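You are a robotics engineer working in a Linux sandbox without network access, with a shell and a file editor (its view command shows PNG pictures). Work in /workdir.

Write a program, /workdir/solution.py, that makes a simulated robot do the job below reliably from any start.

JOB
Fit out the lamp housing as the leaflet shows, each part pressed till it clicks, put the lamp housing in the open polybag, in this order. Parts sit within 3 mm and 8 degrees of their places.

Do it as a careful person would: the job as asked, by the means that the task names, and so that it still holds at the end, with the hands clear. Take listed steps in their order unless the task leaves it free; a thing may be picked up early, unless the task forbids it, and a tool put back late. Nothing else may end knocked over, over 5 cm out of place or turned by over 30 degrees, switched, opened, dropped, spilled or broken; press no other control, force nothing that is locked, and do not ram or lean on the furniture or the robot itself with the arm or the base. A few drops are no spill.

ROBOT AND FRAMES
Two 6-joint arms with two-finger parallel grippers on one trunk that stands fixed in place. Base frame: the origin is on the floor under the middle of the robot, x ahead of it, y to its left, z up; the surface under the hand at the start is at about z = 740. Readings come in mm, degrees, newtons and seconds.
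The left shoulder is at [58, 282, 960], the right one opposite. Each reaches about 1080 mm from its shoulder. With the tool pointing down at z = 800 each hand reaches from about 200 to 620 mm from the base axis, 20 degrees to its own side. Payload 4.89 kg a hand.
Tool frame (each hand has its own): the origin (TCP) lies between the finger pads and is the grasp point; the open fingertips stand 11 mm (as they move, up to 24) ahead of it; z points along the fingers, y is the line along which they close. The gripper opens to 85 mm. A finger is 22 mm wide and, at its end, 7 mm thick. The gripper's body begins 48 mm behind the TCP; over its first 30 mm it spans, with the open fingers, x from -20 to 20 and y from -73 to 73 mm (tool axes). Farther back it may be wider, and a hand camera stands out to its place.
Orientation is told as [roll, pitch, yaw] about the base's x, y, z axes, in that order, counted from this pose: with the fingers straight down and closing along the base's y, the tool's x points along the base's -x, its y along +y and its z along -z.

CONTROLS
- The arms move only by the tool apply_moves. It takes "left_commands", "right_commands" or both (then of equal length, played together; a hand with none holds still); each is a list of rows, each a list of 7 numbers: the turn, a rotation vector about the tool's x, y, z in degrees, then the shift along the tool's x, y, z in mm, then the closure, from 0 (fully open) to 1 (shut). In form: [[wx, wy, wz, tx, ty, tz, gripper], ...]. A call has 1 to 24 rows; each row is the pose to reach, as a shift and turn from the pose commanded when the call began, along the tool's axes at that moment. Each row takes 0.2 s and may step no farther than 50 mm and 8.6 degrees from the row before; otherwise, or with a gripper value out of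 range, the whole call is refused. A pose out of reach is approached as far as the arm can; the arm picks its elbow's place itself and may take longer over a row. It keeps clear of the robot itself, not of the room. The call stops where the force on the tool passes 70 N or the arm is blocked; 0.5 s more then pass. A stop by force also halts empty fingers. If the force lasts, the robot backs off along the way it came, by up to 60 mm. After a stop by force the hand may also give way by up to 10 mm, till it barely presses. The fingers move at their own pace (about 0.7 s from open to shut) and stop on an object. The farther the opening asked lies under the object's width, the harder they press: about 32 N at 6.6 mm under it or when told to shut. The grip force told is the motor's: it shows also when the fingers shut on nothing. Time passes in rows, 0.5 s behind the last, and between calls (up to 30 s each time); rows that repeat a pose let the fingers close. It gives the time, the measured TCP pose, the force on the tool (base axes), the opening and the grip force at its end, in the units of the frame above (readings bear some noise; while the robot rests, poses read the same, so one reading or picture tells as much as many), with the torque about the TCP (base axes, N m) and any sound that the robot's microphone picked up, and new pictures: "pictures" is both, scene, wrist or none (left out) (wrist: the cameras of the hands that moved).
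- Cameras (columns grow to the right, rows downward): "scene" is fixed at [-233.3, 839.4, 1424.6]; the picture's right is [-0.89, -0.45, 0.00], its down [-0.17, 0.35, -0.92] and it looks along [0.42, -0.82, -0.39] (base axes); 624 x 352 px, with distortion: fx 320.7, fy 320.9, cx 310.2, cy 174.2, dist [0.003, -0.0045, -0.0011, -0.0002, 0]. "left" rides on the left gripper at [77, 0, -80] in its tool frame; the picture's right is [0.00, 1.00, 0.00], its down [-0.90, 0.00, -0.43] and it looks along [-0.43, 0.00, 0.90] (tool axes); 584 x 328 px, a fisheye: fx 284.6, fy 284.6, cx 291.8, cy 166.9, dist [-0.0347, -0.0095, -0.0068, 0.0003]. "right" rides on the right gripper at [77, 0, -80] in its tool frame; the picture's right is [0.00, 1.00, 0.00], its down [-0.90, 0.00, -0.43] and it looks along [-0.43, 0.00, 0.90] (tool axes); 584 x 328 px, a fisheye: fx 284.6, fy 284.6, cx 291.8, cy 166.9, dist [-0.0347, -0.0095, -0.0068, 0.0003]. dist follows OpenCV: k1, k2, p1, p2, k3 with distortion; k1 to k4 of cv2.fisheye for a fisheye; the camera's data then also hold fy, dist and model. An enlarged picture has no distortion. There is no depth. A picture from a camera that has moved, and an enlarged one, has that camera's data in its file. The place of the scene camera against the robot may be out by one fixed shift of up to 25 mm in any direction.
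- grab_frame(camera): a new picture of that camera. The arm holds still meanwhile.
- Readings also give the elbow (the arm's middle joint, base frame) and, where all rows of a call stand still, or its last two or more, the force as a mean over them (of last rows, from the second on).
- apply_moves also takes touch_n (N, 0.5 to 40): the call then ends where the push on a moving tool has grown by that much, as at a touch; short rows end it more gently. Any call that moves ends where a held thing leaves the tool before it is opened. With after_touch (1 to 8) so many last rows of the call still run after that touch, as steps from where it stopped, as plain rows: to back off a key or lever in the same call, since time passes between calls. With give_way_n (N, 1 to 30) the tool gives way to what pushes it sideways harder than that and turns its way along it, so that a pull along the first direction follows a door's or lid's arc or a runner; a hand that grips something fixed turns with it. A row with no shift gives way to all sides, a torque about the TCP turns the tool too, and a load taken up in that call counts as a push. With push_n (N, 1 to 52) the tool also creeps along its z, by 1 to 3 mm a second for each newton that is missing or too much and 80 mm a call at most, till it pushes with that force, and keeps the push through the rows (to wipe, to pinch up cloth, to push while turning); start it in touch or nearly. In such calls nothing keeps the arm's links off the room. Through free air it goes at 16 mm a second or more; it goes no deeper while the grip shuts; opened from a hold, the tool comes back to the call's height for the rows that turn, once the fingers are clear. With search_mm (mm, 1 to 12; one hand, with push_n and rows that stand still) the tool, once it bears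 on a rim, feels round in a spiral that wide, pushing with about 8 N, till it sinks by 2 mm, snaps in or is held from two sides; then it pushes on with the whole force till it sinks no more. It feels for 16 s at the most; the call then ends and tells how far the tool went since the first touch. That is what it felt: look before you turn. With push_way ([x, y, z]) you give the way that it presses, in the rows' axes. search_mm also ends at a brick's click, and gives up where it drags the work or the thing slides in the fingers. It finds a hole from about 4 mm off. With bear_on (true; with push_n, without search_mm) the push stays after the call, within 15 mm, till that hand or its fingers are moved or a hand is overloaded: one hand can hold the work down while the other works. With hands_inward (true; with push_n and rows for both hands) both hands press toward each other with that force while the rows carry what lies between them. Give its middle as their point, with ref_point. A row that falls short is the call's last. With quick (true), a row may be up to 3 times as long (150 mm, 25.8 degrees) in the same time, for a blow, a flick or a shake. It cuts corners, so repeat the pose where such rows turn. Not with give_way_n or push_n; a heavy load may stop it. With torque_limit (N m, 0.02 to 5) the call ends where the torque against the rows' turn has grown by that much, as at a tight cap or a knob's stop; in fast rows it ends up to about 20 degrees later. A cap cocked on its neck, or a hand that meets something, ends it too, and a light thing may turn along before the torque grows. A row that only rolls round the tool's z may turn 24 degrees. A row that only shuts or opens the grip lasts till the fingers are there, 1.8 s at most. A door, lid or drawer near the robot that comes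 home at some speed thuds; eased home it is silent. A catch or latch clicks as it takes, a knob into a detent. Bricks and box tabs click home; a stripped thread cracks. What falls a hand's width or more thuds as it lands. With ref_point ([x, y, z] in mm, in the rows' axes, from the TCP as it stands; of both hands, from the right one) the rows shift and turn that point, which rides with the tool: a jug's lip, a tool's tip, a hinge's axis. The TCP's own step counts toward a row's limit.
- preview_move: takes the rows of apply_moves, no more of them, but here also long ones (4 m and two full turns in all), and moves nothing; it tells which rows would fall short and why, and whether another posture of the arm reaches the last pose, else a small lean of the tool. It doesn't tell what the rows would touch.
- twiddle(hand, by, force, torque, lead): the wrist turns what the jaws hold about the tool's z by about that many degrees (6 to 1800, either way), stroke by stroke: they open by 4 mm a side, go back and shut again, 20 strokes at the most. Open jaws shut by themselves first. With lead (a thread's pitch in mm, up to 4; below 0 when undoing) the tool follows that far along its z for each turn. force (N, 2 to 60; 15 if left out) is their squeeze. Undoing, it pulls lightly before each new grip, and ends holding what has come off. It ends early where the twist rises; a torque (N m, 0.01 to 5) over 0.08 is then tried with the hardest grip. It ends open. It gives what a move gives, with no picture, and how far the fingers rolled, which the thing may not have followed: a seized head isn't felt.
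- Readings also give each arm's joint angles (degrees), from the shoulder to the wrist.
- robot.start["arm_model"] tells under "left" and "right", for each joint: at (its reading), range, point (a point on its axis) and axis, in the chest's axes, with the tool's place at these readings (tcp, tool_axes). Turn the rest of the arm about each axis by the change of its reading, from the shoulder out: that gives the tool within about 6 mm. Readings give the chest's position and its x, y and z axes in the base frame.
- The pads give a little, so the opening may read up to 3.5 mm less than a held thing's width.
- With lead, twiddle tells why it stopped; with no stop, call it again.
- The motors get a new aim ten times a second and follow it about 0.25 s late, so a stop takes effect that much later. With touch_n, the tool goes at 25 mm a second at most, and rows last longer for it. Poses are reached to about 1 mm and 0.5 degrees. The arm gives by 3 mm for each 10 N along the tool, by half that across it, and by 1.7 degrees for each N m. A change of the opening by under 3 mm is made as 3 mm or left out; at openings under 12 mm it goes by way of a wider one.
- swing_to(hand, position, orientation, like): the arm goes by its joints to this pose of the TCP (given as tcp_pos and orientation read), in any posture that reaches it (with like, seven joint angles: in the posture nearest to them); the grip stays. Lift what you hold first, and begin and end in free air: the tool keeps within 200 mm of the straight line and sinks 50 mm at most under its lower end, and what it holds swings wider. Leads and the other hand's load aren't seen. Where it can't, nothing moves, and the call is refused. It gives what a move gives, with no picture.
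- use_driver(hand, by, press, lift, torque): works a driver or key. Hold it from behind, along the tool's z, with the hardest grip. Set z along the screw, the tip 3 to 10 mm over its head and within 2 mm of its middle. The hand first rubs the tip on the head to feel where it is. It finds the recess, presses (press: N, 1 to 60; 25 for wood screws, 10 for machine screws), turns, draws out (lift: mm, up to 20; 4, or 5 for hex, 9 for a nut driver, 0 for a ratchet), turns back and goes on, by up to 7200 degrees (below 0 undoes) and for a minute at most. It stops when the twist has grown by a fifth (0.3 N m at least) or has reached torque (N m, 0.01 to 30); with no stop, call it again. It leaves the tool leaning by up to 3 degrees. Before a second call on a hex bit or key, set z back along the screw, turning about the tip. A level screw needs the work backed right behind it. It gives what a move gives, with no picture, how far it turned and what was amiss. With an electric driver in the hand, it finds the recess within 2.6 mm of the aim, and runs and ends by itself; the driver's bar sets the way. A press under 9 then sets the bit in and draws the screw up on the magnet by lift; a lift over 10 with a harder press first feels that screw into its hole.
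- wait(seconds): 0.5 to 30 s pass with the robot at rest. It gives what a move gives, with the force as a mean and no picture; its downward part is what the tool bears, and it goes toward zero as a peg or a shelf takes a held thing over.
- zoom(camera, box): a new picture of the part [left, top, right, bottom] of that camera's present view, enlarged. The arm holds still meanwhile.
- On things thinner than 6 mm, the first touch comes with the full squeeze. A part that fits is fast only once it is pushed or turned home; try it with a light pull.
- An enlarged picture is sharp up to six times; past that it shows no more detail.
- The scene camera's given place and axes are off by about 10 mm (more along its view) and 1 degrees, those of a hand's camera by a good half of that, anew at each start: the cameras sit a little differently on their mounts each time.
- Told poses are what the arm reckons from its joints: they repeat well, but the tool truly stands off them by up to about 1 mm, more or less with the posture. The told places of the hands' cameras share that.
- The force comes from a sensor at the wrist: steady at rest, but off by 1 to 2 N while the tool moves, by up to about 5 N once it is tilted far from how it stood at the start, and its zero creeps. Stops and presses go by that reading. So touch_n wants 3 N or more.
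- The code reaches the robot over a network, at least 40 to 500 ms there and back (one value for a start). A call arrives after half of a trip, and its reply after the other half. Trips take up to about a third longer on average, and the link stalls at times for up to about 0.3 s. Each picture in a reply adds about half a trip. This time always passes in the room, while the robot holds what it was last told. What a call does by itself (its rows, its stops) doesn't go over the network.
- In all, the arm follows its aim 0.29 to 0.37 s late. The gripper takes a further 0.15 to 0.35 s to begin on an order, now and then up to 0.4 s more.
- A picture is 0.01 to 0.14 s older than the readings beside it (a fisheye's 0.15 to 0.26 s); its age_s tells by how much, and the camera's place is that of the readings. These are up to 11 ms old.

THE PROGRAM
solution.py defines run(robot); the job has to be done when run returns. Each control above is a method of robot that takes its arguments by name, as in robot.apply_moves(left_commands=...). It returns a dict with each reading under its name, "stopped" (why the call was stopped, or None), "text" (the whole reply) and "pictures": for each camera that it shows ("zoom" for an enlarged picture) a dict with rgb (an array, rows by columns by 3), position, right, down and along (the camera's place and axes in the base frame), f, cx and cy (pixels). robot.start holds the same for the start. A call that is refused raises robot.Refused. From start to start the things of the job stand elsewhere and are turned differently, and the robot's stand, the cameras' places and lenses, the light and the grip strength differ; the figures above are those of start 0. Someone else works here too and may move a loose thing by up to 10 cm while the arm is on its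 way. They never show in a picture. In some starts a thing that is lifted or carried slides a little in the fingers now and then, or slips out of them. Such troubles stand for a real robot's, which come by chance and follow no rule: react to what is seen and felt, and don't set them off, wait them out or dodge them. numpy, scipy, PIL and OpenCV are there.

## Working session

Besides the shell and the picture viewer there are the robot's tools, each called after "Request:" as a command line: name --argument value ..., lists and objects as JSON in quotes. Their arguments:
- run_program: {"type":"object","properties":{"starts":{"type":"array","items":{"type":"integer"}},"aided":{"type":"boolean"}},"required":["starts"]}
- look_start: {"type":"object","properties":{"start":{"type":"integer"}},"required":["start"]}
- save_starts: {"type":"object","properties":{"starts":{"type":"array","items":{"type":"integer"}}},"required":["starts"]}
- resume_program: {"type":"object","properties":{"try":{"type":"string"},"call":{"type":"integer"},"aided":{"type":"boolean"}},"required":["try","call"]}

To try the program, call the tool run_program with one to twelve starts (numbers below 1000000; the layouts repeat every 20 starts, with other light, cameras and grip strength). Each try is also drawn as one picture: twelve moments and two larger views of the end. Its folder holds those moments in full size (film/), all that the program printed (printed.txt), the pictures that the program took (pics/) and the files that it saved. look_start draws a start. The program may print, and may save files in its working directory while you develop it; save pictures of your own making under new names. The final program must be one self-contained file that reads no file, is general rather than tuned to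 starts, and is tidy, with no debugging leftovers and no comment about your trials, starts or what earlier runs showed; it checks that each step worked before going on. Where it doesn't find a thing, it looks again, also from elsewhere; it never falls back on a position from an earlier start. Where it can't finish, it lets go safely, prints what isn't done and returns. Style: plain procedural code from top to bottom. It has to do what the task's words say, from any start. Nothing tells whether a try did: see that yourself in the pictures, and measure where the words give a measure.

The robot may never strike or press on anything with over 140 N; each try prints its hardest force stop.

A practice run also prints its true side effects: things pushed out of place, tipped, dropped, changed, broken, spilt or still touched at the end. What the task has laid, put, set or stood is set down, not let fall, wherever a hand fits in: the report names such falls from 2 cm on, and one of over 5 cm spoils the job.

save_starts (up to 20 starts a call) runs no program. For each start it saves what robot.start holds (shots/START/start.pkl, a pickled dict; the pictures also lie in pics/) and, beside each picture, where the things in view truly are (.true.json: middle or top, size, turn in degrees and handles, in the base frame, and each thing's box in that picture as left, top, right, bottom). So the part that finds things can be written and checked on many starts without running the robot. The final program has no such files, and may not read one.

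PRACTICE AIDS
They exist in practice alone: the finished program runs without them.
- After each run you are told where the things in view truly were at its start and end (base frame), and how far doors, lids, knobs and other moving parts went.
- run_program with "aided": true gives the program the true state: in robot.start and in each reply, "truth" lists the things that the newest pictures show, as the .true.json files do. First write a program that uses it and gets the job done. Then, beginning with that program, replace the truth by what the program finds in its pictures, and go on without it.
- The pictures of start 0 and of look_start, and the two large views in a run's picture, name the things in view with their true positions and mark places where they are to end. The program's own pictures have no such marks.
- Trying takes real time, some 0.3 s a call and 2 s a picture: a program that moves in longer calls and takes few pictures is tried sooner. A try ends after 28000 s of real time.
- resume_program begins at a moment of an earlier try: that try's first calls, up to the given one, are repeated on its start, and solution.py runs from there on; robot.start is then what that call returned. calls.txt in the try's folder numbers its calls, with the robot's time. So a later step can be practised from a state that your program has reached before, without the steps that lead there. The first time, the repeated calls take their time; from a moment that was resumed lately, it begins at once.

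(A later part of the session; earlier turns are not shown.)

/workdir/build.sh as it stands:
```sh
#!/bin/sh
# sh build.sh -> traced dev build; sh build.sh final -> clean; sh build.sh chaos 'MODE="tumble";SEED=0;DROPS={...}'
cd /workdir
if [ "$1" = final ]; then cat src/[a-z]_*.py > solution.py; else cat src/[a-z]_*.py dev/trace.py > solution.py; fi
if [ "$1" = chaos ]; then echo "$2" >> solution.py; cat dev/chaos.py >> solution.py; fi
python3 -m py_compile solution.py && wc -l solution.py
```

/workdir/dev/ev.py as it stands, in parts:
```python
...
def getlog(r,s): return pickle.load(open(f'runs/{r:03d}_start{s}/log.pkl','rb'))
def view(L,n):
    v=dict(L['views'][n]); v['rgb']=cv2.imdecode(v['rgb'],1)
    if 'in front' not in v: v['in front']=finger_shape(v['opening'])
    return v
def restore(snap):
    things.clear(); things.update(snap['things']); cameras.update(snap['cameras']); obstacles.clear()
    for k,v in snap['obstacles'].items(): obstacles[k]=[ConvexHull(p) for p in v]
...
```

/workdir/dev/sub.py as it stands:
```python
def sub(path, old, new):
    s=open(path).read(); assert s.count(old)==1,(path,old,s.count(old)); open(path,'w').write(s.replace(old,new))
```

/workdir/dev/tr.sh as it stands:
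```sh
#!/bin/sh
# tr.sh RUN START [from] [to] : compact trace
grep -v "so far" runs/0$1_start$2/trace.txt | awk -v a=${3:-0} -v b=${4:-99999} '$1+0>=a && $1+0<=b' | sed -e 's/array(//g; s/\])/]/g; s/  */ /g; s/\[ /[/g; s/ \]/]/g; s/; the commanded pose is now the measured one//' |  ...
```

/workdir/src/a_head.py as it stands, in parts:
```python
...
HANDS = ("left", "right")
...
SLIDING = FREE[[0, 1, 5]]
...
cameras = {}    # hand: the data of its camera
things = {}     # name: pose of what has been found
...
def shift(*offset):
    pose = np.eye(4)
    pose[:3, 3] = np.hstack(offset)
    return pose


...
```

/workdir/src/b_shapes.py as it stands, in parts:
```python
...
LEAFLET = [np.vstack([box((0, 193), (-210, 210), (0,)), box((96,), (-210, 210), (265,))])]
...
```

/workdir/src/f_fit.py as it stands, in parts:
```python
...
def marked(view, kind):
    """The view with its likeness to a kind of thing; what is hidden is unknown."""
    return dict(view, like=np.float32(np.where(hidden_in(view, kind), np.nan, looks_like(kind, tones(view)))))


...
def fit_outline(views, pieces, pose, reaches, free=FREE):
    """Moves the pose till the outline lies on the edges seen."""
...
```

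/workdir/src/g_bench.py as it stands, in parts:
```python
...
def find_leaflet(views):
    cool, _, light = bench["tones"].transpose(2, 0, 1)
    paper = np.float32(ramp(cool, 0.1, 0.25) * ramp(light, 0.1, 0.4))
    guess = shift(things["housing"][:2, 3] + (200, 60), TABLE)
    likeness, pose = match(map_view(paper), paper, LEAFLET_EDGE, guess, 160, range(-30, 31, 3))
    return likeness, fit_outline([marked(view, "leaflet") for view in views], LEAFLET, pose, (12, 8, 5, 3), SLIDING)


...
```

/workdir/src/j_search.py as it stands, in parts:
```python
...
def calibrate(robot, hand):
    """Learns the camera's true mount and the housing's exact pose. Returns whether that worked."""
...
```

```bash
cd /workdir; python3 - <<'EOF'
import sys; sys.path.insert(0,'dev')
from sub import sub
sub('src/g_bench.py','''    return likeness, fit_outline([marked(view, "leaflet") for view in views], LEAFLET, pose, (12, 8, 5, 3), SLIDING)
''','''    views = [marked(view, "leaflet") for view in views]
    return likeness, fit_outline(views, LEAFLET, pose, (40, 30, 20, 12, 8, 5, 3), SLIDING)
''')
EOF
cat > dev/t36.py <<'EOF'
# replay calibrate offline on logged views
import sys,re
args=sys.argv[1:]; sys.argv=sys.argv[:1]
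exec(open('dev/ev.py').read().split('def crop')[0])
from multiprocessing import Pool
def one(d):
    global look
    r,s=map(int,re.findall(r'\d+',d)); L=getlog(r,s); es=[e for e in L['events'] if e[0]=='pose']
    restore(es[0][-1] if es else L['snap']); H=things['housing'].copy(); out=[]; todo=list(range(8,len(L['views'])))
    if es: things['housing']=shift(H[:3,3]+(-10,-6,0))
    for h in HANDS[:1+bool(es)]:
        old=cameras[h]['correction']; cameras[h]['correction']=np.eye(4); mine=[n for n in todo if L['views'][n]['hand']==h][:15]; k=len(mine)
        look=lambda *a: view(L,mine.pop(0)); t=time.process_time()
        try: ok=calibrate(None,h)
        except IndexError: ok=None
        out.append((ok,k-len(mine),round(float(norm(things['housing'][:2,3]-H[:2,3])),1),round(time.process_time()-t)))
    return s,out
ds=[d for r in args for d in sorted(glob.glob(f'runs/{int(r):03d}_start*'))]
with Pool(2) as p: print(*p.map(one,ds),sep='\n')
EOF
python3 dev/t36.py 41; sh build.sh
```

```text
(100, [(True, 5, 0.5, 2), (True, 5, 0.0, 2)])
(101, [(True, 5, 1.7, 2), (True, 5, 0.0, 2)])
(102, [(True, 5, 2.2, 2), (True, 5, 0.0, 2)])
(103, [(True, 5, 0.4, 2), (True, 5, 0.0, 2)])
(104, [(True, 5, 11.7, 2)])
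(105, [(True, 5, 0.5, 2), (True, 5, 0.0, 2)])
(106, [(True, 5, 0.9, 3), (True, 5, 0.0, 2)])
(107, [(True, 5, 1.1, 2), (True, 5, 0.0, 2)])
(108, [(True, 5, 0.8, 2), (True, 5, 0.0, 2)])
(109, [(True, 5, 1.7, 2), (True, 5, 0.0, 2)])
(110, [(True, 5, 1.4, 2), (True, 5, 0.0, 2)])
(111, [(True, 5, 1.8, 2), (True, 5, 0.0, 2)])
1715 solution.py
```

Request:
run_program --starts '[112,113,114,115,116,117,118,119,120,121,122,123]'

```text
start 112: the program ran to its end; ended at 1878 s after 867 calls; force stops 0; side effects: bag clip on the floor; picture: runs/042_start112/film.png
truly, at the start (base frame, mm): spring clip middle [716.0, 443.0, 747.0], turned -87.0 degrees; spring clip middle [374.0, 306.0, 747.0], turned 178.0 degrees; cable grommet middle [554.0, 214.0, 749.0], turned 139.0 degrees; terminal block middle [636.0, 207.0, 748.0], turned 136.0 degrees; terminal cover middle [617.0, 313.0, 751.0], turned -146.0 degrees; lamp driver middle [558.0, 463.0, 751.0], turned 95.0 degrees; lamp housing middle [562.0, 50.0, 802.0], turned -90.0 degrees; open polybag middle [562.0, -240.0, 779.0]
truly, at the end (base frame, mm): spring clip middle [562.0, 128.0, 794.0], turned 90.0 degrees; spring clip middle [-166.0, 449.0, 3.0], turned -54.0 degrees; cable grommet middle [698.0, -71.0, 749.0], turned -68.0 degrees; terminal block middle [696.0, 105.0, 748.0], turned 0.0 degrees; terminal cover middle [671.0, 180.0, 751.0], turned -1.0 degrees; lamp driver middle [594.0, 232.0, 751.0], turned 0.0 degrees; lamp housing middle [562.0, 51.0, 802.0], turned -90.0 degrees; open polybag middle [562.0, -240.0, 779.0]
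Not done: fitting the clip, fitting the grommet, fitting the block, fitting the cover, fitting the driver, bagging the housing

start 113: the program ran to its end; ended at 841 s after 420 calls; force stops 0; side effects: none; picture: runs/042_start113/film.png
truly, at the start (base frame, mm): spring clip middle [612.0, 384.0, 747.0], turned -113.0 degrees; spring clip middle [642.0, 210.0, 747.0], turned -16.0 degrees; cable grommet middle [433.0, 214.0, 749.0], turned -65.0 degrees; terminal block middle [499.0, 13.0, 748.0], turned -40.0 degrees; terminal cover middle [629.0, 318.0, 751.0], turned 102.0 degrees; lamp driver middle [723.0, 199.0, 751.0], turned -161.0 degrees; lamp housing middle [612.0, 50.0, 802.0], turned -90.0 degrees; open polybag middle [612.0, -240.0, 779.0]
truly, at the end (base frame, mm): spring clip middle [610.0, -159.0, 765.0], turned 90.0 degrees; spring clip middle [610.0, -313.0, 765.0], turned -90.0 degrees; cable grommet middle [610.0, -236.0, 783.0], turned -19.0 degrees; terminal block middle [576.0, -236.0, 789.0], turned 90.0 degrees; terminal cover middle [576.0, -236.0, 792.0], turned 90.0 degrees; lamp driver middle [643.0, -236.0, 792.0], turned -90.0 degrees; lamp housing middle [610.0, -236.0, 772.0], turned -90.0 degrees; open polybag middle [612.0, -240.0, 778.0]

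start 114: the program ran to its end; ended at 638 s after 339 calls; force stops 0; side effects: none; picture: runs/042_start114/film.png
truly, at the start (base frame, mm): spring clip middle [865.0, 58.0, 747.0], turned -43.0 degrees; spring clip middle [539.0, 235.0, 745.0], turned 131.0 degrees; cable grommet middle [892.0, 158.0, 749.0], turned 9.0 degrees; terminal block middle [615.0, 39.0, 748.0], turned -36.0 degrees; terminal cover middle [677.0, 85.0, 751.0], turned 143.0 degrees; lamp driver middle [755.0, 142.0, 751.0], turned -76.0 degrees; lamp housing middle [662.0, -100.0, 802.0], turned -90.0 degrees; open polybag middle [662.0, -390.0, 779.0]
truly, at the end (base frame, mm): spring clip middle [662.0, -310.0, 765.0], turned 90.0 degrees; spring clip middle [662.0, -464.0, 765.0], turned -89.0 degrees; cable grommet middle [662.0, -387.0, 783.0], turned 88.0 degrees; terminal block middle [628.0, -387.0, 789.0], turned -90.0 degrees; terminal cover middle [628.0, -387.0, 792.0], turned 91.0 degrees; lamp driver middle [695.0, -387.0, 792.0], turned -90.0 degrees; lamp housing middle [662.0, -387.0, 772.0], turned -90.0 degrees; open polybag middle [662.0, -390.0, 778.0]

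start 115: the program ran to its end; ended at 982 s after 519 calls; force stops 0; side effects: none; picture: runs/042_start115/film.png
truly, at the start (base frame, mm): spring clip middle [581.0, 344.0, 755.0], turned 159.0 degrees; spring clip middle [568.0, 505.0, 747.0], turned 0.0 degrees; cable grommet middle [877.0, 221.0, 749.0], turned -176.0 degrees; terminal block middle [839.0, 417.0, 748.0], turned -173.0 degrees; terminal cover middle [716.0, 464.0, 751.0], turned 124.0 degrees; lamp driver middle [847.0, 8.0, 751.0], turned 84.0 degrees; lamp housing middle [712.0, 100.0, 802.0], turned -90.0 degrees; open polybag middle [712.0, -190.0, 779.0]
truly, at the end (base frame, mm): spring clip middle [715.0, -267.0, 765.0], turned -90.0 degrees; spring clip middle [715.0, -113.0, 765.0], turned 90.0 degrees; cable grommet middle [715.0, -190.0, 783.0], turned -81.0 degrees; terminal block middle [681.0, -190.0, 789.0], turned 90.0 degrees; terminal cover middle [681.0, -190.0, 792.0], turned 90.0 degrees; lamp driver middle [748.0, -190.0, 792.0], turned -90.0 degrees; lamp housing middle [715.0, -190.0, 772.0], turned -90.0 degrees; open polybag middle [712.0, -190.0, 778.0]

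start 116: the program ran to its end; ended at 714 s after 338 calls; force stops 0; side effects: none; picture: runs/042_start116/film.png
truly, at the start (base frame, mm): spring clip middle [639.0, 313.0, 747.0], turned -18.0 degrees; spring clip middle [678.0, 257.0, 747.0], turned -157.0 degrees; cable grommet middle [640.0, 106.0, 749.0], turned -129.0 degrees; terminal block middle [521.0, 71.0, 748.0], turned 137.0 degrees; terminal cover middle [779.0, 366.0, 751.0], turned 121.0 degrees; lamp driver middle [699.0, 405.0, 751.0], turned -157.0 degrees; lamp housing middle [662.0, -50.0, 802.0], turned -90.0 degrees; open polybag middle [662.0, -340.0, 779.0]
truly, at the end (base frame, mm): spring clip middle [660.0, -414.0, 765.0], turned -90.0 degrees; spring clip middle [660.0, -260.0, 765.0], turned 89.0 degrees; cable grommet middle [660.0, -337.0, 783.0], turned 12.0 degrees; terminal block middle [626.0, -337.0, 789.0], turned 90.0 degrees; terminal cover middle [626.0, -337.0, 792.0], turned 90.0 degrees; lamp driver middle [693.0, -337.0, 792.0], turned -90.0 degrees; lamp housing middle [660.0, -337.0, 772.0], turned -90.0 degrees; open polybag middle [662.0, -340.0, 778.0]

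start 117: the program ran to its end; ended at 782 s after 354 calls; force stops 0; side effects: none; picture: runs/042_start117/film.png
truly, at the start (base frame, mm): spring clip middle [490.0, 112.0, 751.0], turned 126.0 degrees; spring clip middle [759.0, 174.0, 747.0], turned -47.0 degrees; cable grommet middle [452.0, -125.0, 749.0], turned 59.0 degrees; terminal block middle [671.0, 155.0, 748.0], turned -112.0 degrees; terminal cover middle [793.0, 291.0, 751.0], turned 4.0 degrees; lamp driver middle [697.0, 67.0, 751.0], turned -32.0 degrees; lamp housing middle [612.0, -100.0, 802.0], turned -90.0 degrees; open polybag middle [612.0, -390.0, 779.0]
truly, at the end (base frame, mm): spring clip middle [610.0, -464.0, 765.0], turned -90.0 degrees; spring clip middle [611.0, -310.0, 765.0], turned 89.0 degrees; cable grommet middle [610.0, -387.0, 783.0], turned -177.0 degrees; terminal block middle [576.0, -387.0, 789.0], turned -90.0 degrees; terminal cover middle [576.0, -387.0, 792.0], turned -90.0 degrees; lamp driver middle [643.0, -387.0, 792.0], turned -90.0 degrees; lamp housing middle [610.0, -387.0, 772.0], turned -90.0 degrees; open polybag middle [612.0, -390.0, 778.0]

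start 118: the program ran to its end; ended at 736 s after 372 calls; force stops 0; side effects: none; picture: runs/042_start118/film.png
truly, at the start (base frame, mm): spring clip middle [545.0, 286.0, 745.0], turned -56.0 degrees; spring clip middle [759.0, 148.0, 747.0], turned -7.0 degrees; cable grommet middle [645.0, 284.0, 749.0], turned 16.0 degrees; terminal block middle [703.0, 315.0, 748.0], turned -79.0 degrees; terminal cover middle [518.0, -49.0, 751.0], turned -58.0 degrees; lamp driver middle [664.0, 131.0, 751.0], turned 103.0 degrees; lamp housing middle [662.0, -50.0, 802.0], turned -90.0 degrees; open polybag middle [662.0, -340.0, 779.0]
truly, at the end (base frame, mm): spring clip middle [660.0, -414.0, 765.0], turned -89.0 degrees; spring clip middle [660.0, -260.0, 765.0], turned 89.0 degrees; cable grommet middle [660.0, -337.0, 783.0], turned 172.0 degrees; terminal block middle [626.0, -337.0, 789.0], turned -90.0 degrees; terminal cover middle [626.0, -337.0, 792.0], turned -89.0 degrees; lamp driver middle [693.0, -337.0, 792.0], turned -90.0 degrees; lamp housing middle [660.0, -337.0, 772.0], turned -90.0 degrees; open polybag middle [662.0, -340.0, 778.0]

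start 119: the program ran to its end; ended at 772 s after 358 calls; force stops 0; side effects: none; picture: runs/042_start119/film.png
truly, at the start (base frame, mm): spring clip middle [491.0, 37.0, 747.0], turned -12.0 degrees; spring clip middle [672.0, 286.0, 747.0], turned 146.0 degrees; cable grommet middle [721.0, 125.0, 749.0], turned -177.0 degrees; terminal block middle [804.0, 388.0, 748.0], turned -42.0 degrees; terminal cover middle [660.0, 187.0, 751.0], turned -140.0 degrees; lamp driver middle [730.0, 286.0, 751.0], turned 92.0 degrees; lamp housing middle [662.0, 0.0, 802.0], turned -90.0 degrees; open polybag middle [662.0, -290.0, 779.0]
truly, at the end (base frame, mm): spring clip middle [661.0, -364.0, 765.0], turned -89.0 degrees; spring clip middle [661.0, -210.0, 765.0], turned 90.0 degrees; cable grommet middle [661.0, -287.0, 783.0], turned -62.0 degrees; terminal block middle [627.0, -287.0, 789.0], turned -90.0 degrees; terminal cover middle [627.0, -287.0, 792.0], turned -90.0 degrees; lamp driver middle [694.0, -287.0, 792.0], turned -90.0 degrees; lamp housing middle [661.0, -287.0, 772.0], turned -90.0 degrees; open polybag middle [662.0, -290.0, 778.0]

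start 120: the program ran to its end; ended at 1966 s after 803 calls; force stops 0; side effects: bag clip on the floor; picture: runs/042_start120/film.png
truly, at the start (base frame, mm): spring clip middle [637.0, 334.0, 747.0], turned -128.0 degrees; spring clip middle [560.0, 12.0, 747.0], turned -160.0 degrees; cable grommet middle [842.0, 173.0, 749.0], turned -3.0 degrees; terminal block middle [537.0, 101.0, 748.0], turned 16.0 degrees; terminal cover middle [748.0, 328.0, 751.0], turned 179.0 degrees; lamp driver middle [784.0, 206.0, 751.0], turned -82.0 degrees; lamp housing middle [712.0, 0.0, 802.0], turned -90.0 degrees; open polybag middle [712.0, -290.0, 779.0]
truly, at the end (base frame, mm): spring clip middle [47.0, 907.0, 3.0], turned 113.0 degrees; spring clip middle [712.0, 74.0, 794.0], turned 90.0 degrees; cable grommet middle [696.0, 230.0, 749.0], turned -147.0 degrees; terminal block middle [746.0, 180.0, 748.0], turned 0.0 degrees; terminal cover middle [821.0, 131.0, 751.0], turned -180.0 degrees; lamp driver middle [720.0, 305.0, 751.0], turned 0.0 degrees; lamp housing middle [712.0, -3.0, 802.0], turned -90.0 degrees; open polybag middle [712.0, -290.0, 779.0]
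Not done: fitting the clip, fitting the grommet, fitting the block, fitting the cover, fitting the driver, bagging the housing

start 121: the program ran to its end; ended at 674 s after 357 calls; force stops 0; side effects: none; picture: runs/042_start121/film.png
truly, at the start (base frame, mm): spring clip middle [902.0, 322.0, 747.0], turned 16.0 degrees; spring clip middle [632.0, 4.0, 747.0], turned -157.0 degrees; terminal block middle [833.0, 240.0, 748.0], turned 48.0 degrees; terminal cover middle [871.0, 53.0, 751.0], turned -121.0 degrees; lamp driver middle [939.0, 137.0, 751.0], turned 124.0 degrees; lamp housing middle [762.0, -100.0, 802.0], turned -90.0 degrees; open polybag middle [762.0, -390.0, 779.0]
truly, at the end (base frame, mm): spring clip middle [764.0, -464.0, 765.0], turned -89.0 degrees; spring clip middle [763.0, -310.0, 765.0], turned 91.0 degrees; cable grommet middle [763.0, -387.0, 783.0], turned 54.0 degrees; terminal block middle [729.0, -387.0, 789.0], turned 90.0 degrees; terminal cover middle [729.0, -387.0, 792.0], turned -90.0 degrees; lamp driver middle [796.0, -387.0, 792.0], turned -90.0 degrees; lamp housing middle [763.0, -387.0, 772.0], turned -90.0 degrees; open polybag middle [762.0, -390.0, 778.0]

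start 122: the program ran to its end; ended at 647 s after 328 calls; force stops 0; side effects: none; picture: runs/042_start122/film.png
truly, at the start (base frame, mm): spring clip middle [614.0, 205.0, 747.0], turned -99.0 degrees; spring clip middle [461.0, 227.0, 747.0], turned -113.0 degrees; cable grommet middle [682.0, 386.0, 749.0], turned 147.0 degrees; terminal block middle [479.0, 98.0, 748.0], turned 4.0 degrees; terminal cover middle [573.0, 473.0, 751.0], turned 172.0 degrees; lamp driver middle [689.0, 229.0, 751.0], turned -91.0 degrees; lamp housing middle [612.0, 50.0, 802.0], turned -90.0 degrees; open polybag middle [612.0, -240.0, 779.0]
truly, at the end (base frame, mm): spring clip middle [615.0, -313.0, 765.0], turned -90.0 degrees; spring clip middle [615.0, -159.0, 765.0], turned 89.0 degrees; cable grommet middle [615.0, -236.0, 783.0], turned -177.0 degrees; terminal block middle [581.0, -236.0, 789.0], turned 90.0 degrees; terminal cover middle [581.0, -236.0, 792.0], turned 90.0 degrees; lamp driver middle [648.0, -236.0, 792.0], turned -90.0 degrees; lamp housing middle [615.0, -236.0, 772.0], turned -90.0 degrees; open polybag middle [612.0, -240.0, 778.0]

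start 123: the program ran to its end; ended at 717 s after 368 calls; force stops 0; side effects: none; picture: runs/042_start123/film.png
truly, at the start (base frame, mm): spring clip middle [596.0, 356.0, 755.0], turned -171.0 degrees; spring clip middle [746.0, 267.0, 747.0], turned 132.0 degrees; cable grommet middle [574.0, 410.0, 749.0], turned -34.0 degrees; terminal block middle [545.0, 188.0, 748.0], turned 9.0 degrees; terminal cover middle [750.0, 200.0, 751.0], turned 38.0 degrees; lamp driver middle [681.0, 441.0, 751.0], turned 153.0 degrees; lamp housing middle [712.0, 50.0, 802.0], turned -90.0 degrees; open polybag middle [712.0, -240.0, 779.0]
truly, at the end (base frame, mm): spring clip middle [713.0, -314.0, 765.0], turned -90.0 degrees; spring clip middle [713.0, -160.0, 765.0], turned 92.0 degrees; cable grommet middle [713.0, -237.0, 783.0], turned -78.0 degrees; terminal block middle [679.0, -237.0, 789.0], turned 90.0 degrees; terminal cover middle [679.0, -237.0, 792.0], turned 90.0 degrees; lamp driver middle [746.0, -237.0, 791.0], turned -90.0 degrees; lamp housing middle [713.0, -237.0, 772.0], turned -90.0 degrees; open polybag middle [712.0, -240.0, 778.0]
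```

```bash
cd /workdir; for s in 112 120; do echo == $s; sh dev/tr.sh 42 $s | grep -v -E "NO VIEWPOINT|deck clear|survey|bag 0" | cut -c1-210 | awk '{print} /thud|left the tool/{c=1} c&&n++>5{exit}' | tail -16; done
```

```text
== 112
 117.3 pose clip left 0.89 ([716.1, 442.1, 746.9], [-0., 100., -0.], -38) views [19, 20, 21] call 50
 117.3 plan left cost 4.0 close x tilt 0 open +10 roll 50 to [672. 379.] next left
 136.8 take o 40.3 grip N 29.2 missed [0.1 0. 0.1] call 58
 [-0.3 -0.4 0.6] 
 165.7 pose clip left 0.89 ([673.6, 382.7, 744.1], [-0., 0., 100.], -7) views [24, 25, 26] call 71
 165.7 plan left cost 0.0 close y tilt 23 open +10 SEAT 0
 186.0 take o 13.7 grip N 28.4 missed [0.2 0. -0.] call 79
 191.0 housing True [1.1 1.7] -0.1 views [28]
 194.8 ! left [562.1 144.9 827.] F [-1.1, 0.4, -0.1] o 0.0 ['stopped in row 4 (left hand): the held thing left the tool']
 [0.6 0.3 -2.8] -1N
 210.9 SEAT FAILED
 214.9 housing True [-0.1 -0.2] 0.0 views [29]
 229.3 housing True [1.3 0.5] -0.1 views [32]
 255.4 pose clip left 0.91 ([373.4, 306.8, 746.9], [0., 100., 0.], -133) views [35, 36, 37] call 113
 255.4 plan left cost 4.5 close x tilt 0 open +10 roll 50 to [647. 404.] next left
== 120
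 232.6 ! left [712.4 94.1 811.] F [-4.1, 0.3, 16.7] o 13.6 ['heard: snap']
 234.0 press [0.5 0. -1.1] F [-0.9, 0.1, 10.0]
 255.9 pose clip left 0.85 ([637.3, 333.9, 744.6], [5., 0., -100.], -128) views [30, 31, 32] call 107
 255.9 plan left cost 5.3 close y tilt 42 open +10 roll 108 to [698. 405.] next left
 276.9 take o 13.6 grip N 43.8 missed [-0.2 0. 0.4] call 115
 [-0.2 0.3 1.4] 
 309.2 pose clip left 0.90 ([709.8, 421.3, 744.1], [-0., 0., 100.], 51) views [35, 36, 37] call 128
 309.2 plan left cost 0.0 close y tilt 23 open +10 SEAT 1
 328.1 take o 13.6 grip N 44.0 missed [0.5 0. 0.6] call 136
 333.9 ! left [710.8 -3.4 842.6] F [1.2, 1.1, 0.6] o 0.0 ['stopped in row 19 (left hand): the held thing left the tool']
 333.9 SEAT FAILED
 336.1 ! left [710.6 -3.7 842.7] F [0.3, 0.7, 0.5] o 28.1 ['heard: thud, thud']
 341.9 housing True [0.5 -3.7] -0.3 views [39, 40]
 354.3 housing True [0.3 0.2] 0.1 views [43]
 380.3 pose clip left 0.50 ([842.6, 176.4, 759.5], [-100., -0., -0.], 153) views [46, 47, 48] call 159
 392.1 housing True [0.3 0.3] -0.0 views [49, 50]
```

```bash
cd /workdir && ls && wc -l src/*.py && cat build.sh && cat src/a_head.py src/b_shapes.py src/c_arm.py
```

```text
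__pycache__
build.sh
dev
pics
runs
shots
solution.py
src
start0
v
   97 src/a_head.py
   56 src/b_shapes.py
  220 src/c_arm.py
  102 src/d_see.py
  124 src/e_housing.py
  115 src/f_fit.py
  126 src/g_bench.py
   88 src/h_parts.py
  195 src/i_plan.py
  210 src/j_search.py
  118 src/k_hands.py
  161 src/l_job.py
 1612 total
#!/bin/sh
# sh build.sh -> traced dev build; sh build.sh final -> clean; sh build.sh chaos 'MODE="tumble";SEED=0;DROPS={...}'
cd /workdir
if [ "$1" = final ]; then cat src/[a-z]_*.py > solution.py; else cat src/[a-z]_*.py dev/trace.py > solution.py; fi
if [ "$1" = chaos ]; then echo "$2" >> solution.py; cat dev/chaos.py >> solution.py; fi
python3 -m py_compile solution.py && wc -l solution.py
"""Fits out the lamp housing as the leaflet shows, then sets it down in the open polybag.

Lengths are in mm and angles in degrees. A pose is a 4 x 4 matrix, in the base frame unless said otherwise.
"""
from functools import lru_cache
from itertools import product

import cv2
import numpy as np
from numpy.linalg import inv, norm
from scipy.optimize import least_squares
from scipy.spatial import ConvexHull
from scipy.spatial.transform import Rotation

X, Y, UP = np.eye(3)
TABLE = 740.0
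HANDS = ("left", "right")
# The ways in which a fit may move a pose: each row is a shift and a turn.
FREE = np.eye(6)
SLIDING = FREE[[0, 1, 5]]

readings = {}   # the newest readings of the robot
jaws = {}       # hand: the opening last asked for
loads = {}      # hand: the corners of the part that it holds, in the tool's frame
cameras = {}    # hand: the data of its camera
things = {}     # name: pose of what has been found
bench = {}      # the map of the bench top
obstacles = {}  # name: the convex pieces of a body to keep clear of
fitted = []     # the convex pieces of the parts fitted so far, in the housing's frame
clicks = []     # True for each part heard to snap in, False for each heard to pop out again


# ---------------------------------------------------------------- geometry

def unit(vector):
    return np.asarray(vector, float) / norm(vector)


def shift(*offset):
    pose = np.eye(4)
    pose[:3, 3] = np.hstack(offset)
    return pose


def turn(axis, degrees):
    pose = np.eye(4)
    pose[:3, :3] = Rotation.from_rotvec(unit(axis) * degrees, degrees=True).as_matrix()
    return pose


def frame(origin, y, z):
    pose = shift(origin)
    pose[:3, :3] = np.c_[np.cross(y, z), y, z]
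    return pose


def apply(pose, points):
    return np.asarray(points, float) @ pose[:3, :3].T + pose[:3, 3]


def rotation_vector(pose):
    return Rotation.from_matrix(pose[:3, :3]).as_rotvec(degrees=True)


def heading(vector):
    return np.degrees(np.arctan2(vector[1], vector[0]))


def angle_between(a, b):
    return np.degrees(np.arccos(np.clip(unit(a) @ unit(b), -1, 1)))


def box(xs, ys, zs):
    return np.array(list(product(xs, ys, zs)), float)


def prism(profile, *ys):
    return np.array([(x, y, z) for x, z in profile for y in ys], float)


def circle(radius, corners=24):
    angles = np.arange(corners) * 2 * np.pi / corners
    return radius * np.c_[np.cos(angles), np.sin(angles)]


def lathe(*rings):
    """A round body from (radius, height) pairs."""
    return np.array([(x, y, z) for radius, z in rings for x, y in circle(radius)])


def rounded_box(length, width, height, radius):
    """A box about its middle, with rounded edges."""
    bulge = [radius * unit(way) for way in product((0, 1), repeat=3) if any(way)]
    corner = np.array([length, width, height]) / 2 - radius + bulge
    return np.vstack([corner * signs for signs in product((-1, 1), repeat=3)])


# ---------------------------------------------------------------- shapes of the things, as lists of convex pieces

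# The clip is drawn as fitted: origin between its lugs, x outward. FLAT lays it lugs down about its middle.
FLAT = shift(-16.1, 0, -0.4) @ turn(Y, -48.5)
CLIP_SIDES = [(circle(3.35, 10), 5.1), ([(1, 3), (2.9, 3), (14.5, -11.3), (10.7, -14), (3.05, -1.6)], 5.6),
              ([(14.5, -11.3), (19.15, -22.8), (16.75, -24.2), (10.7, -14)], 5.6)]
CLIP_BLADE = [[(3.05, -1.6), (4.4, -0.7), (12, -13.2), (10.7, -14)],
              [(10.7, -14), (12, -13.2), (18.55, -23.15), (19.85, -25.5), (19.55, -27.7), (16.75, -24.2)],
              [(19.85, -25.5), (23.05, -27.1), (21.55, -28.25), (19.55, -27.7)]]
CLIP = ([prism(profile, side * inner, side * 6.9) for side in (-1, 1) for profile, inner in CLIP_SIDES]
        + [prism(profile, -6.9, 6.9) for profile in CLIP_BLADE])

# Each part has its origin in its middle and z up as it stands ready to be taken.
SHAPES = {
    "clip": [apply(FLAT, piece) for piece in CLIP],
    "grommet": [lathe((4.8, -9.25), (4.8, -4)), lathe((9, -4.25), (9, 7.2), (7, 9.25))],
    "block": [rounded_box(30, 20, 16, 1.2)],
    "cover": [rounded_box(42, 32, 22, 2.5)],
    "driver": [rounded_box(66, 32, 22, 2)],
}
GROMMET_TILTS = (0, 50, 90, 180)  # it rests on its stem, on stem and head, on its side or on its head
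SIZES = {kind: np.ptp(np.vstack(pieces), axis=0) for kind, pieces in SHAPES.items()}

# The housing's frame has its origin on the axis, level with the screw heads, and the lifting tab toward -y.
HOUSING_HEIGHT = 69.8
SCREWS = box((-13.5, 13.5), (-66.8, 66.8), (0,))
BOSSES = box((-33,), (-34, 34), (0,))
HOUSING = [lathe((86, -40), (86, -35)), lathe((76, -35), (73, 0.5)), box((-50, 50), (-42, 34), (0, 24.5))]
SEATS = {
    "clip": [turn(UP, side) @ shift(66.8, 0, -3.8) @ inv(FLAT) for side in (90, -90)],
    "grommet": [shift(0, 0, 3) @ turn(UP, 90)],
    "block": [shift(-34, 0, 8.2) @ turn(UP, 90)],
    "cover": [shift(-34, 0, 11.2) @ turn(UP, 90)],
    "driver": [shift(33, 0, 11.2) @ turn(UP, -90)],
}
TAB_THICKNESS = 2.5
TAB = box((-14, 14), (-47, -36), (-3, 24.5))
FITTINGS = [TAB, lathe((5, -4), (5, -1))] + [box((-18, 18), (side * 61, side * 73), (-8, 0)) for side in (-1, 1)]
TAB_GRIP = shift(0, -40, 29.4) @ turn(Y, 180)
HOUSING_CLOSELY = [HOUSING[0], lathe((76, -35), (73, -2)), TAB,
                   box((-47, -21), (-18, 18), (-3, 3.8)), box((14, 52), (-36, 36), (-3, 3.8))]
NEST = [box((-53, 53), (-92, 92), (-70, -40)), box((-14, 14), (-119, 119), (-70, -65))]

# The leaflet's frame has its origin in the middle of its front edge, with x toward the back.
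LEAFLET = [np.vstack([box((0, 193), (-210, 210), (0,)), box((96,), (-210, 210), (265,))])]
BAG = [box((-115, 115), (-115, 115), (0, 110))]
FLARED_BAG = [np.vstack([box((-half, half), (-half, half), (z,)) for half, z in ((110, 0), (127, 100), (127, 121))])]
BOARD = [box((-32, 32), (-75, 75), (0, 7.8))]
STEEL_TABS = [box((-9, 14), (side * 75, side * 97), (0, 2)) for side in (-1, 1)]
RACK = (BOARD + STEEL_TABS + [lathe((5, 0), (5, 5)) + (2.5, y, 0) for y in (-87, 87)]
        + [box(xs, (y - 5, y + 5), (0, top)) for xs, top in (((7, 22), 34), ((-20, -15.5), 10)) for y in (-50, 0)]
        + [lathe((8, 0), (8, 17)) + (3, 50, 0)])
BODIES = {"housing": HOUSING, "nest": NEST, "leaflet": LEAFLET, "bag": BAG, "rack": RACK}
LARGE = ("housing", "nest", "leaflet", "bag")


# ---------------------------------------------------------------- the arms: reach and room

def tool_pose(hand):
    pose = shift(readings[hand + "_tcp_pos"])
    pose[:3, :3] = Rotation.from_euler("xyz", readings[hand + "_orientation"], degrees=True).as_matrix()
    return pose @ turn(Y, 180)


def arm_base(hand):
    return np.array([60, 420 if hand == "left" else -420, 960])


def other_than(hand):
    return "right" if hand == "left" else "left"


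def parking(hand):
    return shift(400, 1.1 * arm_base(hand)[1], TABLE + 400) @ turn(Y, 180)


def wrist_of(hand, position, z):
    """The wrist's middle, the level direction in which the arm points and the axis of the wrist's middle joint."""
    wrist = position - 242 * z
    span = wrist - arm_base(hand)
    aim = np.radians(heading(span)) + np.sign(arm_base(hand)[1]) * np.arcsin(min(1, 134 / norm(span[:2])))
    ahead = np.array([np.cos(aim), np.sin(aim), 0])
    return wrist, ahead, unit(np.cross(z, np.cross(UP, ahead)))


def spin_of(hand, pose):
    """The last joint's angle; at 0 the camera is on the robot's side of the tool."""
    link = wrist_of(hand, pose[:3, 3], pose[:3, 2])[2]
    return np.degrees(np.arctan2(link @ pose[:3, 1], -link @ pose[:3, 0]))


def spare_reach(hand, pose):
    """How far the arm is from being stretched out at this pose; below 0 if it cannot take the pose."""
    wrist, ahead, link = wrist_of(hand, pose[:3, 3], pose[:3, 2])
    span = wrist - 100 * link - arm_base(hand)
    crowds_other = norm((wrist - parking(other_than(hand))[:3, 3])[:2]) < 230
    if crowds_other or abs(spin_of(hand, pose)) > 163 or span @ ahead < 200 or pose[2, 2] > -0.25:
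        return -1
    return 808 - np.hypot(span @ ahead, span[2])


def tip_depth(opening):
    """How far the fingertips stand ahead of the TCP."""
    return np.interp(opening, [16, 28.5, 40.6, 55.4, 70.6, 85], [24.2, 23.6, 22.3, 20, 16.2, 10.8])


def finger_shape(opening):
    tip, half = tip_depth(opening), opening / 2
    blocks = [(11, 0, 7, 0, 37.5), (7.5, 7, 13.5, 6, 40), (15, 0, 30, 38, 56)]
    return [box((-x, x), (side * (half + y0), side * (half + y1)), (tip - z0, tip - z1))
            for side in (-1, 1) for x, y0, y1, z0, z1 in blocks]


def palm_shape(opening):
    half = max(62, opening / 2 + 32)
    return [box((-20, 20), (-half, half), (-32, -80)), box((-38, 38), (-42, 42), (-80, -190)),
            box((38, 99), (-22, 22), (-76, -115)), box((-51, -28), (-22, 22), (-80, -120))]


def skin(corners, spacing):
    """Points on the surface of a box."""
    low, high = corners.min(0), corners.max(0)
    points = box(*[np.linspace(a, b, int((b - a) / spacing) + 2) for a, b in zip(low, high)])
    return points[((points == low) | (points == high)).any(1)]


@lru_cache(None)
def gripper_points(opening):
    return np.vstack([skin(piece, 8) for piece in finger_shape(opening)]
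                     + [skin(piece, 15) for piece in palm_shape(opening)])


def add_obstacle(name, pieces, pose):
    obstacles[name] = [ConvexHull(apply(pose, piece)) for piece in pieces]


def note(name, pose):
    things[name] = pose
    add_obstacle(name, BODIES[name], pose)


def gap_to_obstacles(points, ignore=(), most=40):
    """For each point its distance from the nearest obstacle, or a little less."""
    gap = np.full(len(points), float(most))
    for name, hulls in obstacles.items():
        for hull in hulls if name not in ignore else ():
            boxed = np.maximum(hull.min_bound - points, points - hull.max_bound).max(1)
            near = boxed < gap
            if near.any():
                planes = (points[near] @ hull.equations[:, :3].T + hull.equations[:, 3]).max(1)
                gap[near] = np.minimum(gap[near], np.maximum(planes, boxed[near]))
    return gap


def arm_balls(hand, pose):
    """The middles and radii of balls that hold the wrist and the forearm."""
    wrist, ahead, link = wrist_of(hand, pose[:3, 3], pose[:3, 2])
    joint = wrist - 100 * link
    end = joint + np.sign(arm_base(hand)[1]) * 127 * np.cross(UP, ahead)
    span = end - arm_base(hand)
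    bend = np.arccos(np.clip((span @ span + 392 ** 2 - 425 ** 2) / (2 * 392 * norm(span)), -1, 1))
    slope = bend - np.arctan2(span[2], span @ ahead)
    forearm = end + np.outer((70, 140, 210, 280), np.sin(slope) * UP - np.cos(slope) * ahead)
    return np.vstack([wrist, joint, end, forearm]), np.array([64, 64, 74, 54, 54, 54, 58])


def room(hand, pose, opening, ignore=()):
    """The least gap between the obstacles and the arm with its load; 4 mm less behind the fingers."""
    points = np.vstack([gripper_points(round(opening)), loads.get(hand, np.zeros(3))])
    middles, radii = arm_balls(hand, pose)
    return min((gap_to_obstacles(apply(pose, points), ignore) - 4 * (points[:, 2] < -14)).min(),
               (gap_to_obstacles(middles, most=110) - radii).min())


# ---------------------------------------------------------------- the arms: moves

def play(robot, hand, steps, **options):
    """One call of apply_moves; the steps are poses in the frame of the tool."""
    closure = float(np.clip(1 - jaws[hand] / 85, 0, 1))
    rows = [[*map(float, rotation_vector(step)), *map(float, step[:3, 3]), closure] for step in steps]
    reply = robot.apply_moves(**{hand + "_commands": rows}, **options)
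    readings.update(reply)
    clicks.extend(sound == "snap" for sound in ("snap", "pop") if sound in reply["text"])
    return reply


def way_between(hand, start, goal, stride):
    """Poses along the straight line, with the wrist turning the way that its joint allows."""
    spins = spin_of(hand, start), spin_of(hand, goal)
    count = int(max(norm(goal[:3, 3] - start[:3, 3]) / stride, norm(rotation_vector(inv(start) @ goal)) / 7)) + 1
    while True:
        way = [start]
        for share in np.arange(1, count + 1) / count:
            blend = (1 - share) * start + share * goal
            position, z = blend[:3, 3], unit(blend[:3, 2])
            x = -apply(turn(z, spins[0] + share * (spins[1] - spins[0])), wrist_of(hand, position, z)[2])
            way.append(frame(position, np.cross(z, x), z))
        if max(norm(rotation_vector(inv(a) @ b)) for a, b in zip(way, way[1:])) < 8:
            return way
        count += 1 + count // 6


def move(robot, hand, *goals, stride=45, rest=1, **options):
    """Goes through the goals in straight lines. Returns why the robot stopped short, or None."""
    way = [tool_pose(hand)]
    for goal in goals:
        if len(way) == 1 or not np.allclose(goal, way[-1]):
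            way += way_between(hand, way[-1], goal, stride)[1:]
    way += [way[-1]] * rest
    for first in range(0, len(way) - 1, 24):
        reply = play(robot, hand, [inv(way[first]) @ pose for pose in way[first + 1:first + 25]], **options)
        if reply["stopped"]:
            return reply["stopped"]
    return None


def set_jaws(robot, hand, opening):
    jaws[hand] = opening
    play(robot, hand, [np.eye(4)] * 2)


def raised(pose, height):
    """The pose, lifted so that the TCP is at least this high over the table."""
    return shift(0, 0, max(0, TABLE + height - pose[2, 3])) @ pose


def travel(robot, hand, goal, rest=1):
    """Goes to the goal by the lowest route that has room; with a load, slowly and only over the bench."""
    start, opening = tool_pose(hand), readings[hand + "_opening"]
    best = (-np.inf, None)
    for height, back in product((0, 80, 115, 150, 200, 270), (0, 60, 150)):
        route = [shift(-back, 0, 0) @ raised(pose, height) for pose in (start, goal)] + [goal]
        way = [pose for a, b in zip([start] + route, route) for pose in way_between(hand, a, b, 25)[1:]]
        slack = np.inf
        for pose in way:
            away = min(norm(pose[:3, 3] - end[:3, 3]) for end in (start, goal))
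            slack = min(slack, room(hand, pose, opening) - min(20, away / 3))
            if spare_reach(hand, pose) < -5:
                slack = min(slack, -50)
            if hand in loads and inland(pose[:3, 3]) < min(100, away):
                slack = min(slack, -5)
            if slack <= best[0]:
                break
        if slack > best[0]:
            best = (slack, route)
        if slack > 0:
            break
    return move(robot, hand, *best[1], stride=25 if hand in loads else 45, rest=rest)


def park(robot, hand):
    if norm(tool_pose(hand)[:3, 3] - parking(hand)[:3, 3]) > 10:
        travel(robot, hand, parking(hand), rest=0)


def go_to(robot, hand, goal):
    """Travels to the goal with the other arm out of the way."""
    park(robot, other_than(hand))
    return travel(robot, hand, goal, rest=2)


def lower(robot, hand, goal, *heights):
    """Sinks to these heights over the goal, correcting the aim at each, until something is touched."""
    for height in heights:
        stopped = move(robot, hand, shift(0, 0, height) @ goal, stride=2.5, touch_n=3.5)
        if stopped:
            return stopped
    return None


def rise(robot, hand, height):
    return move(robot, hand, shift(0, 0, height) @ tool_pose(hand), stride=12)


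def height_over(hand, goal):
    return tool_pose(hand)[2, 3] - goal[2, 3]
```

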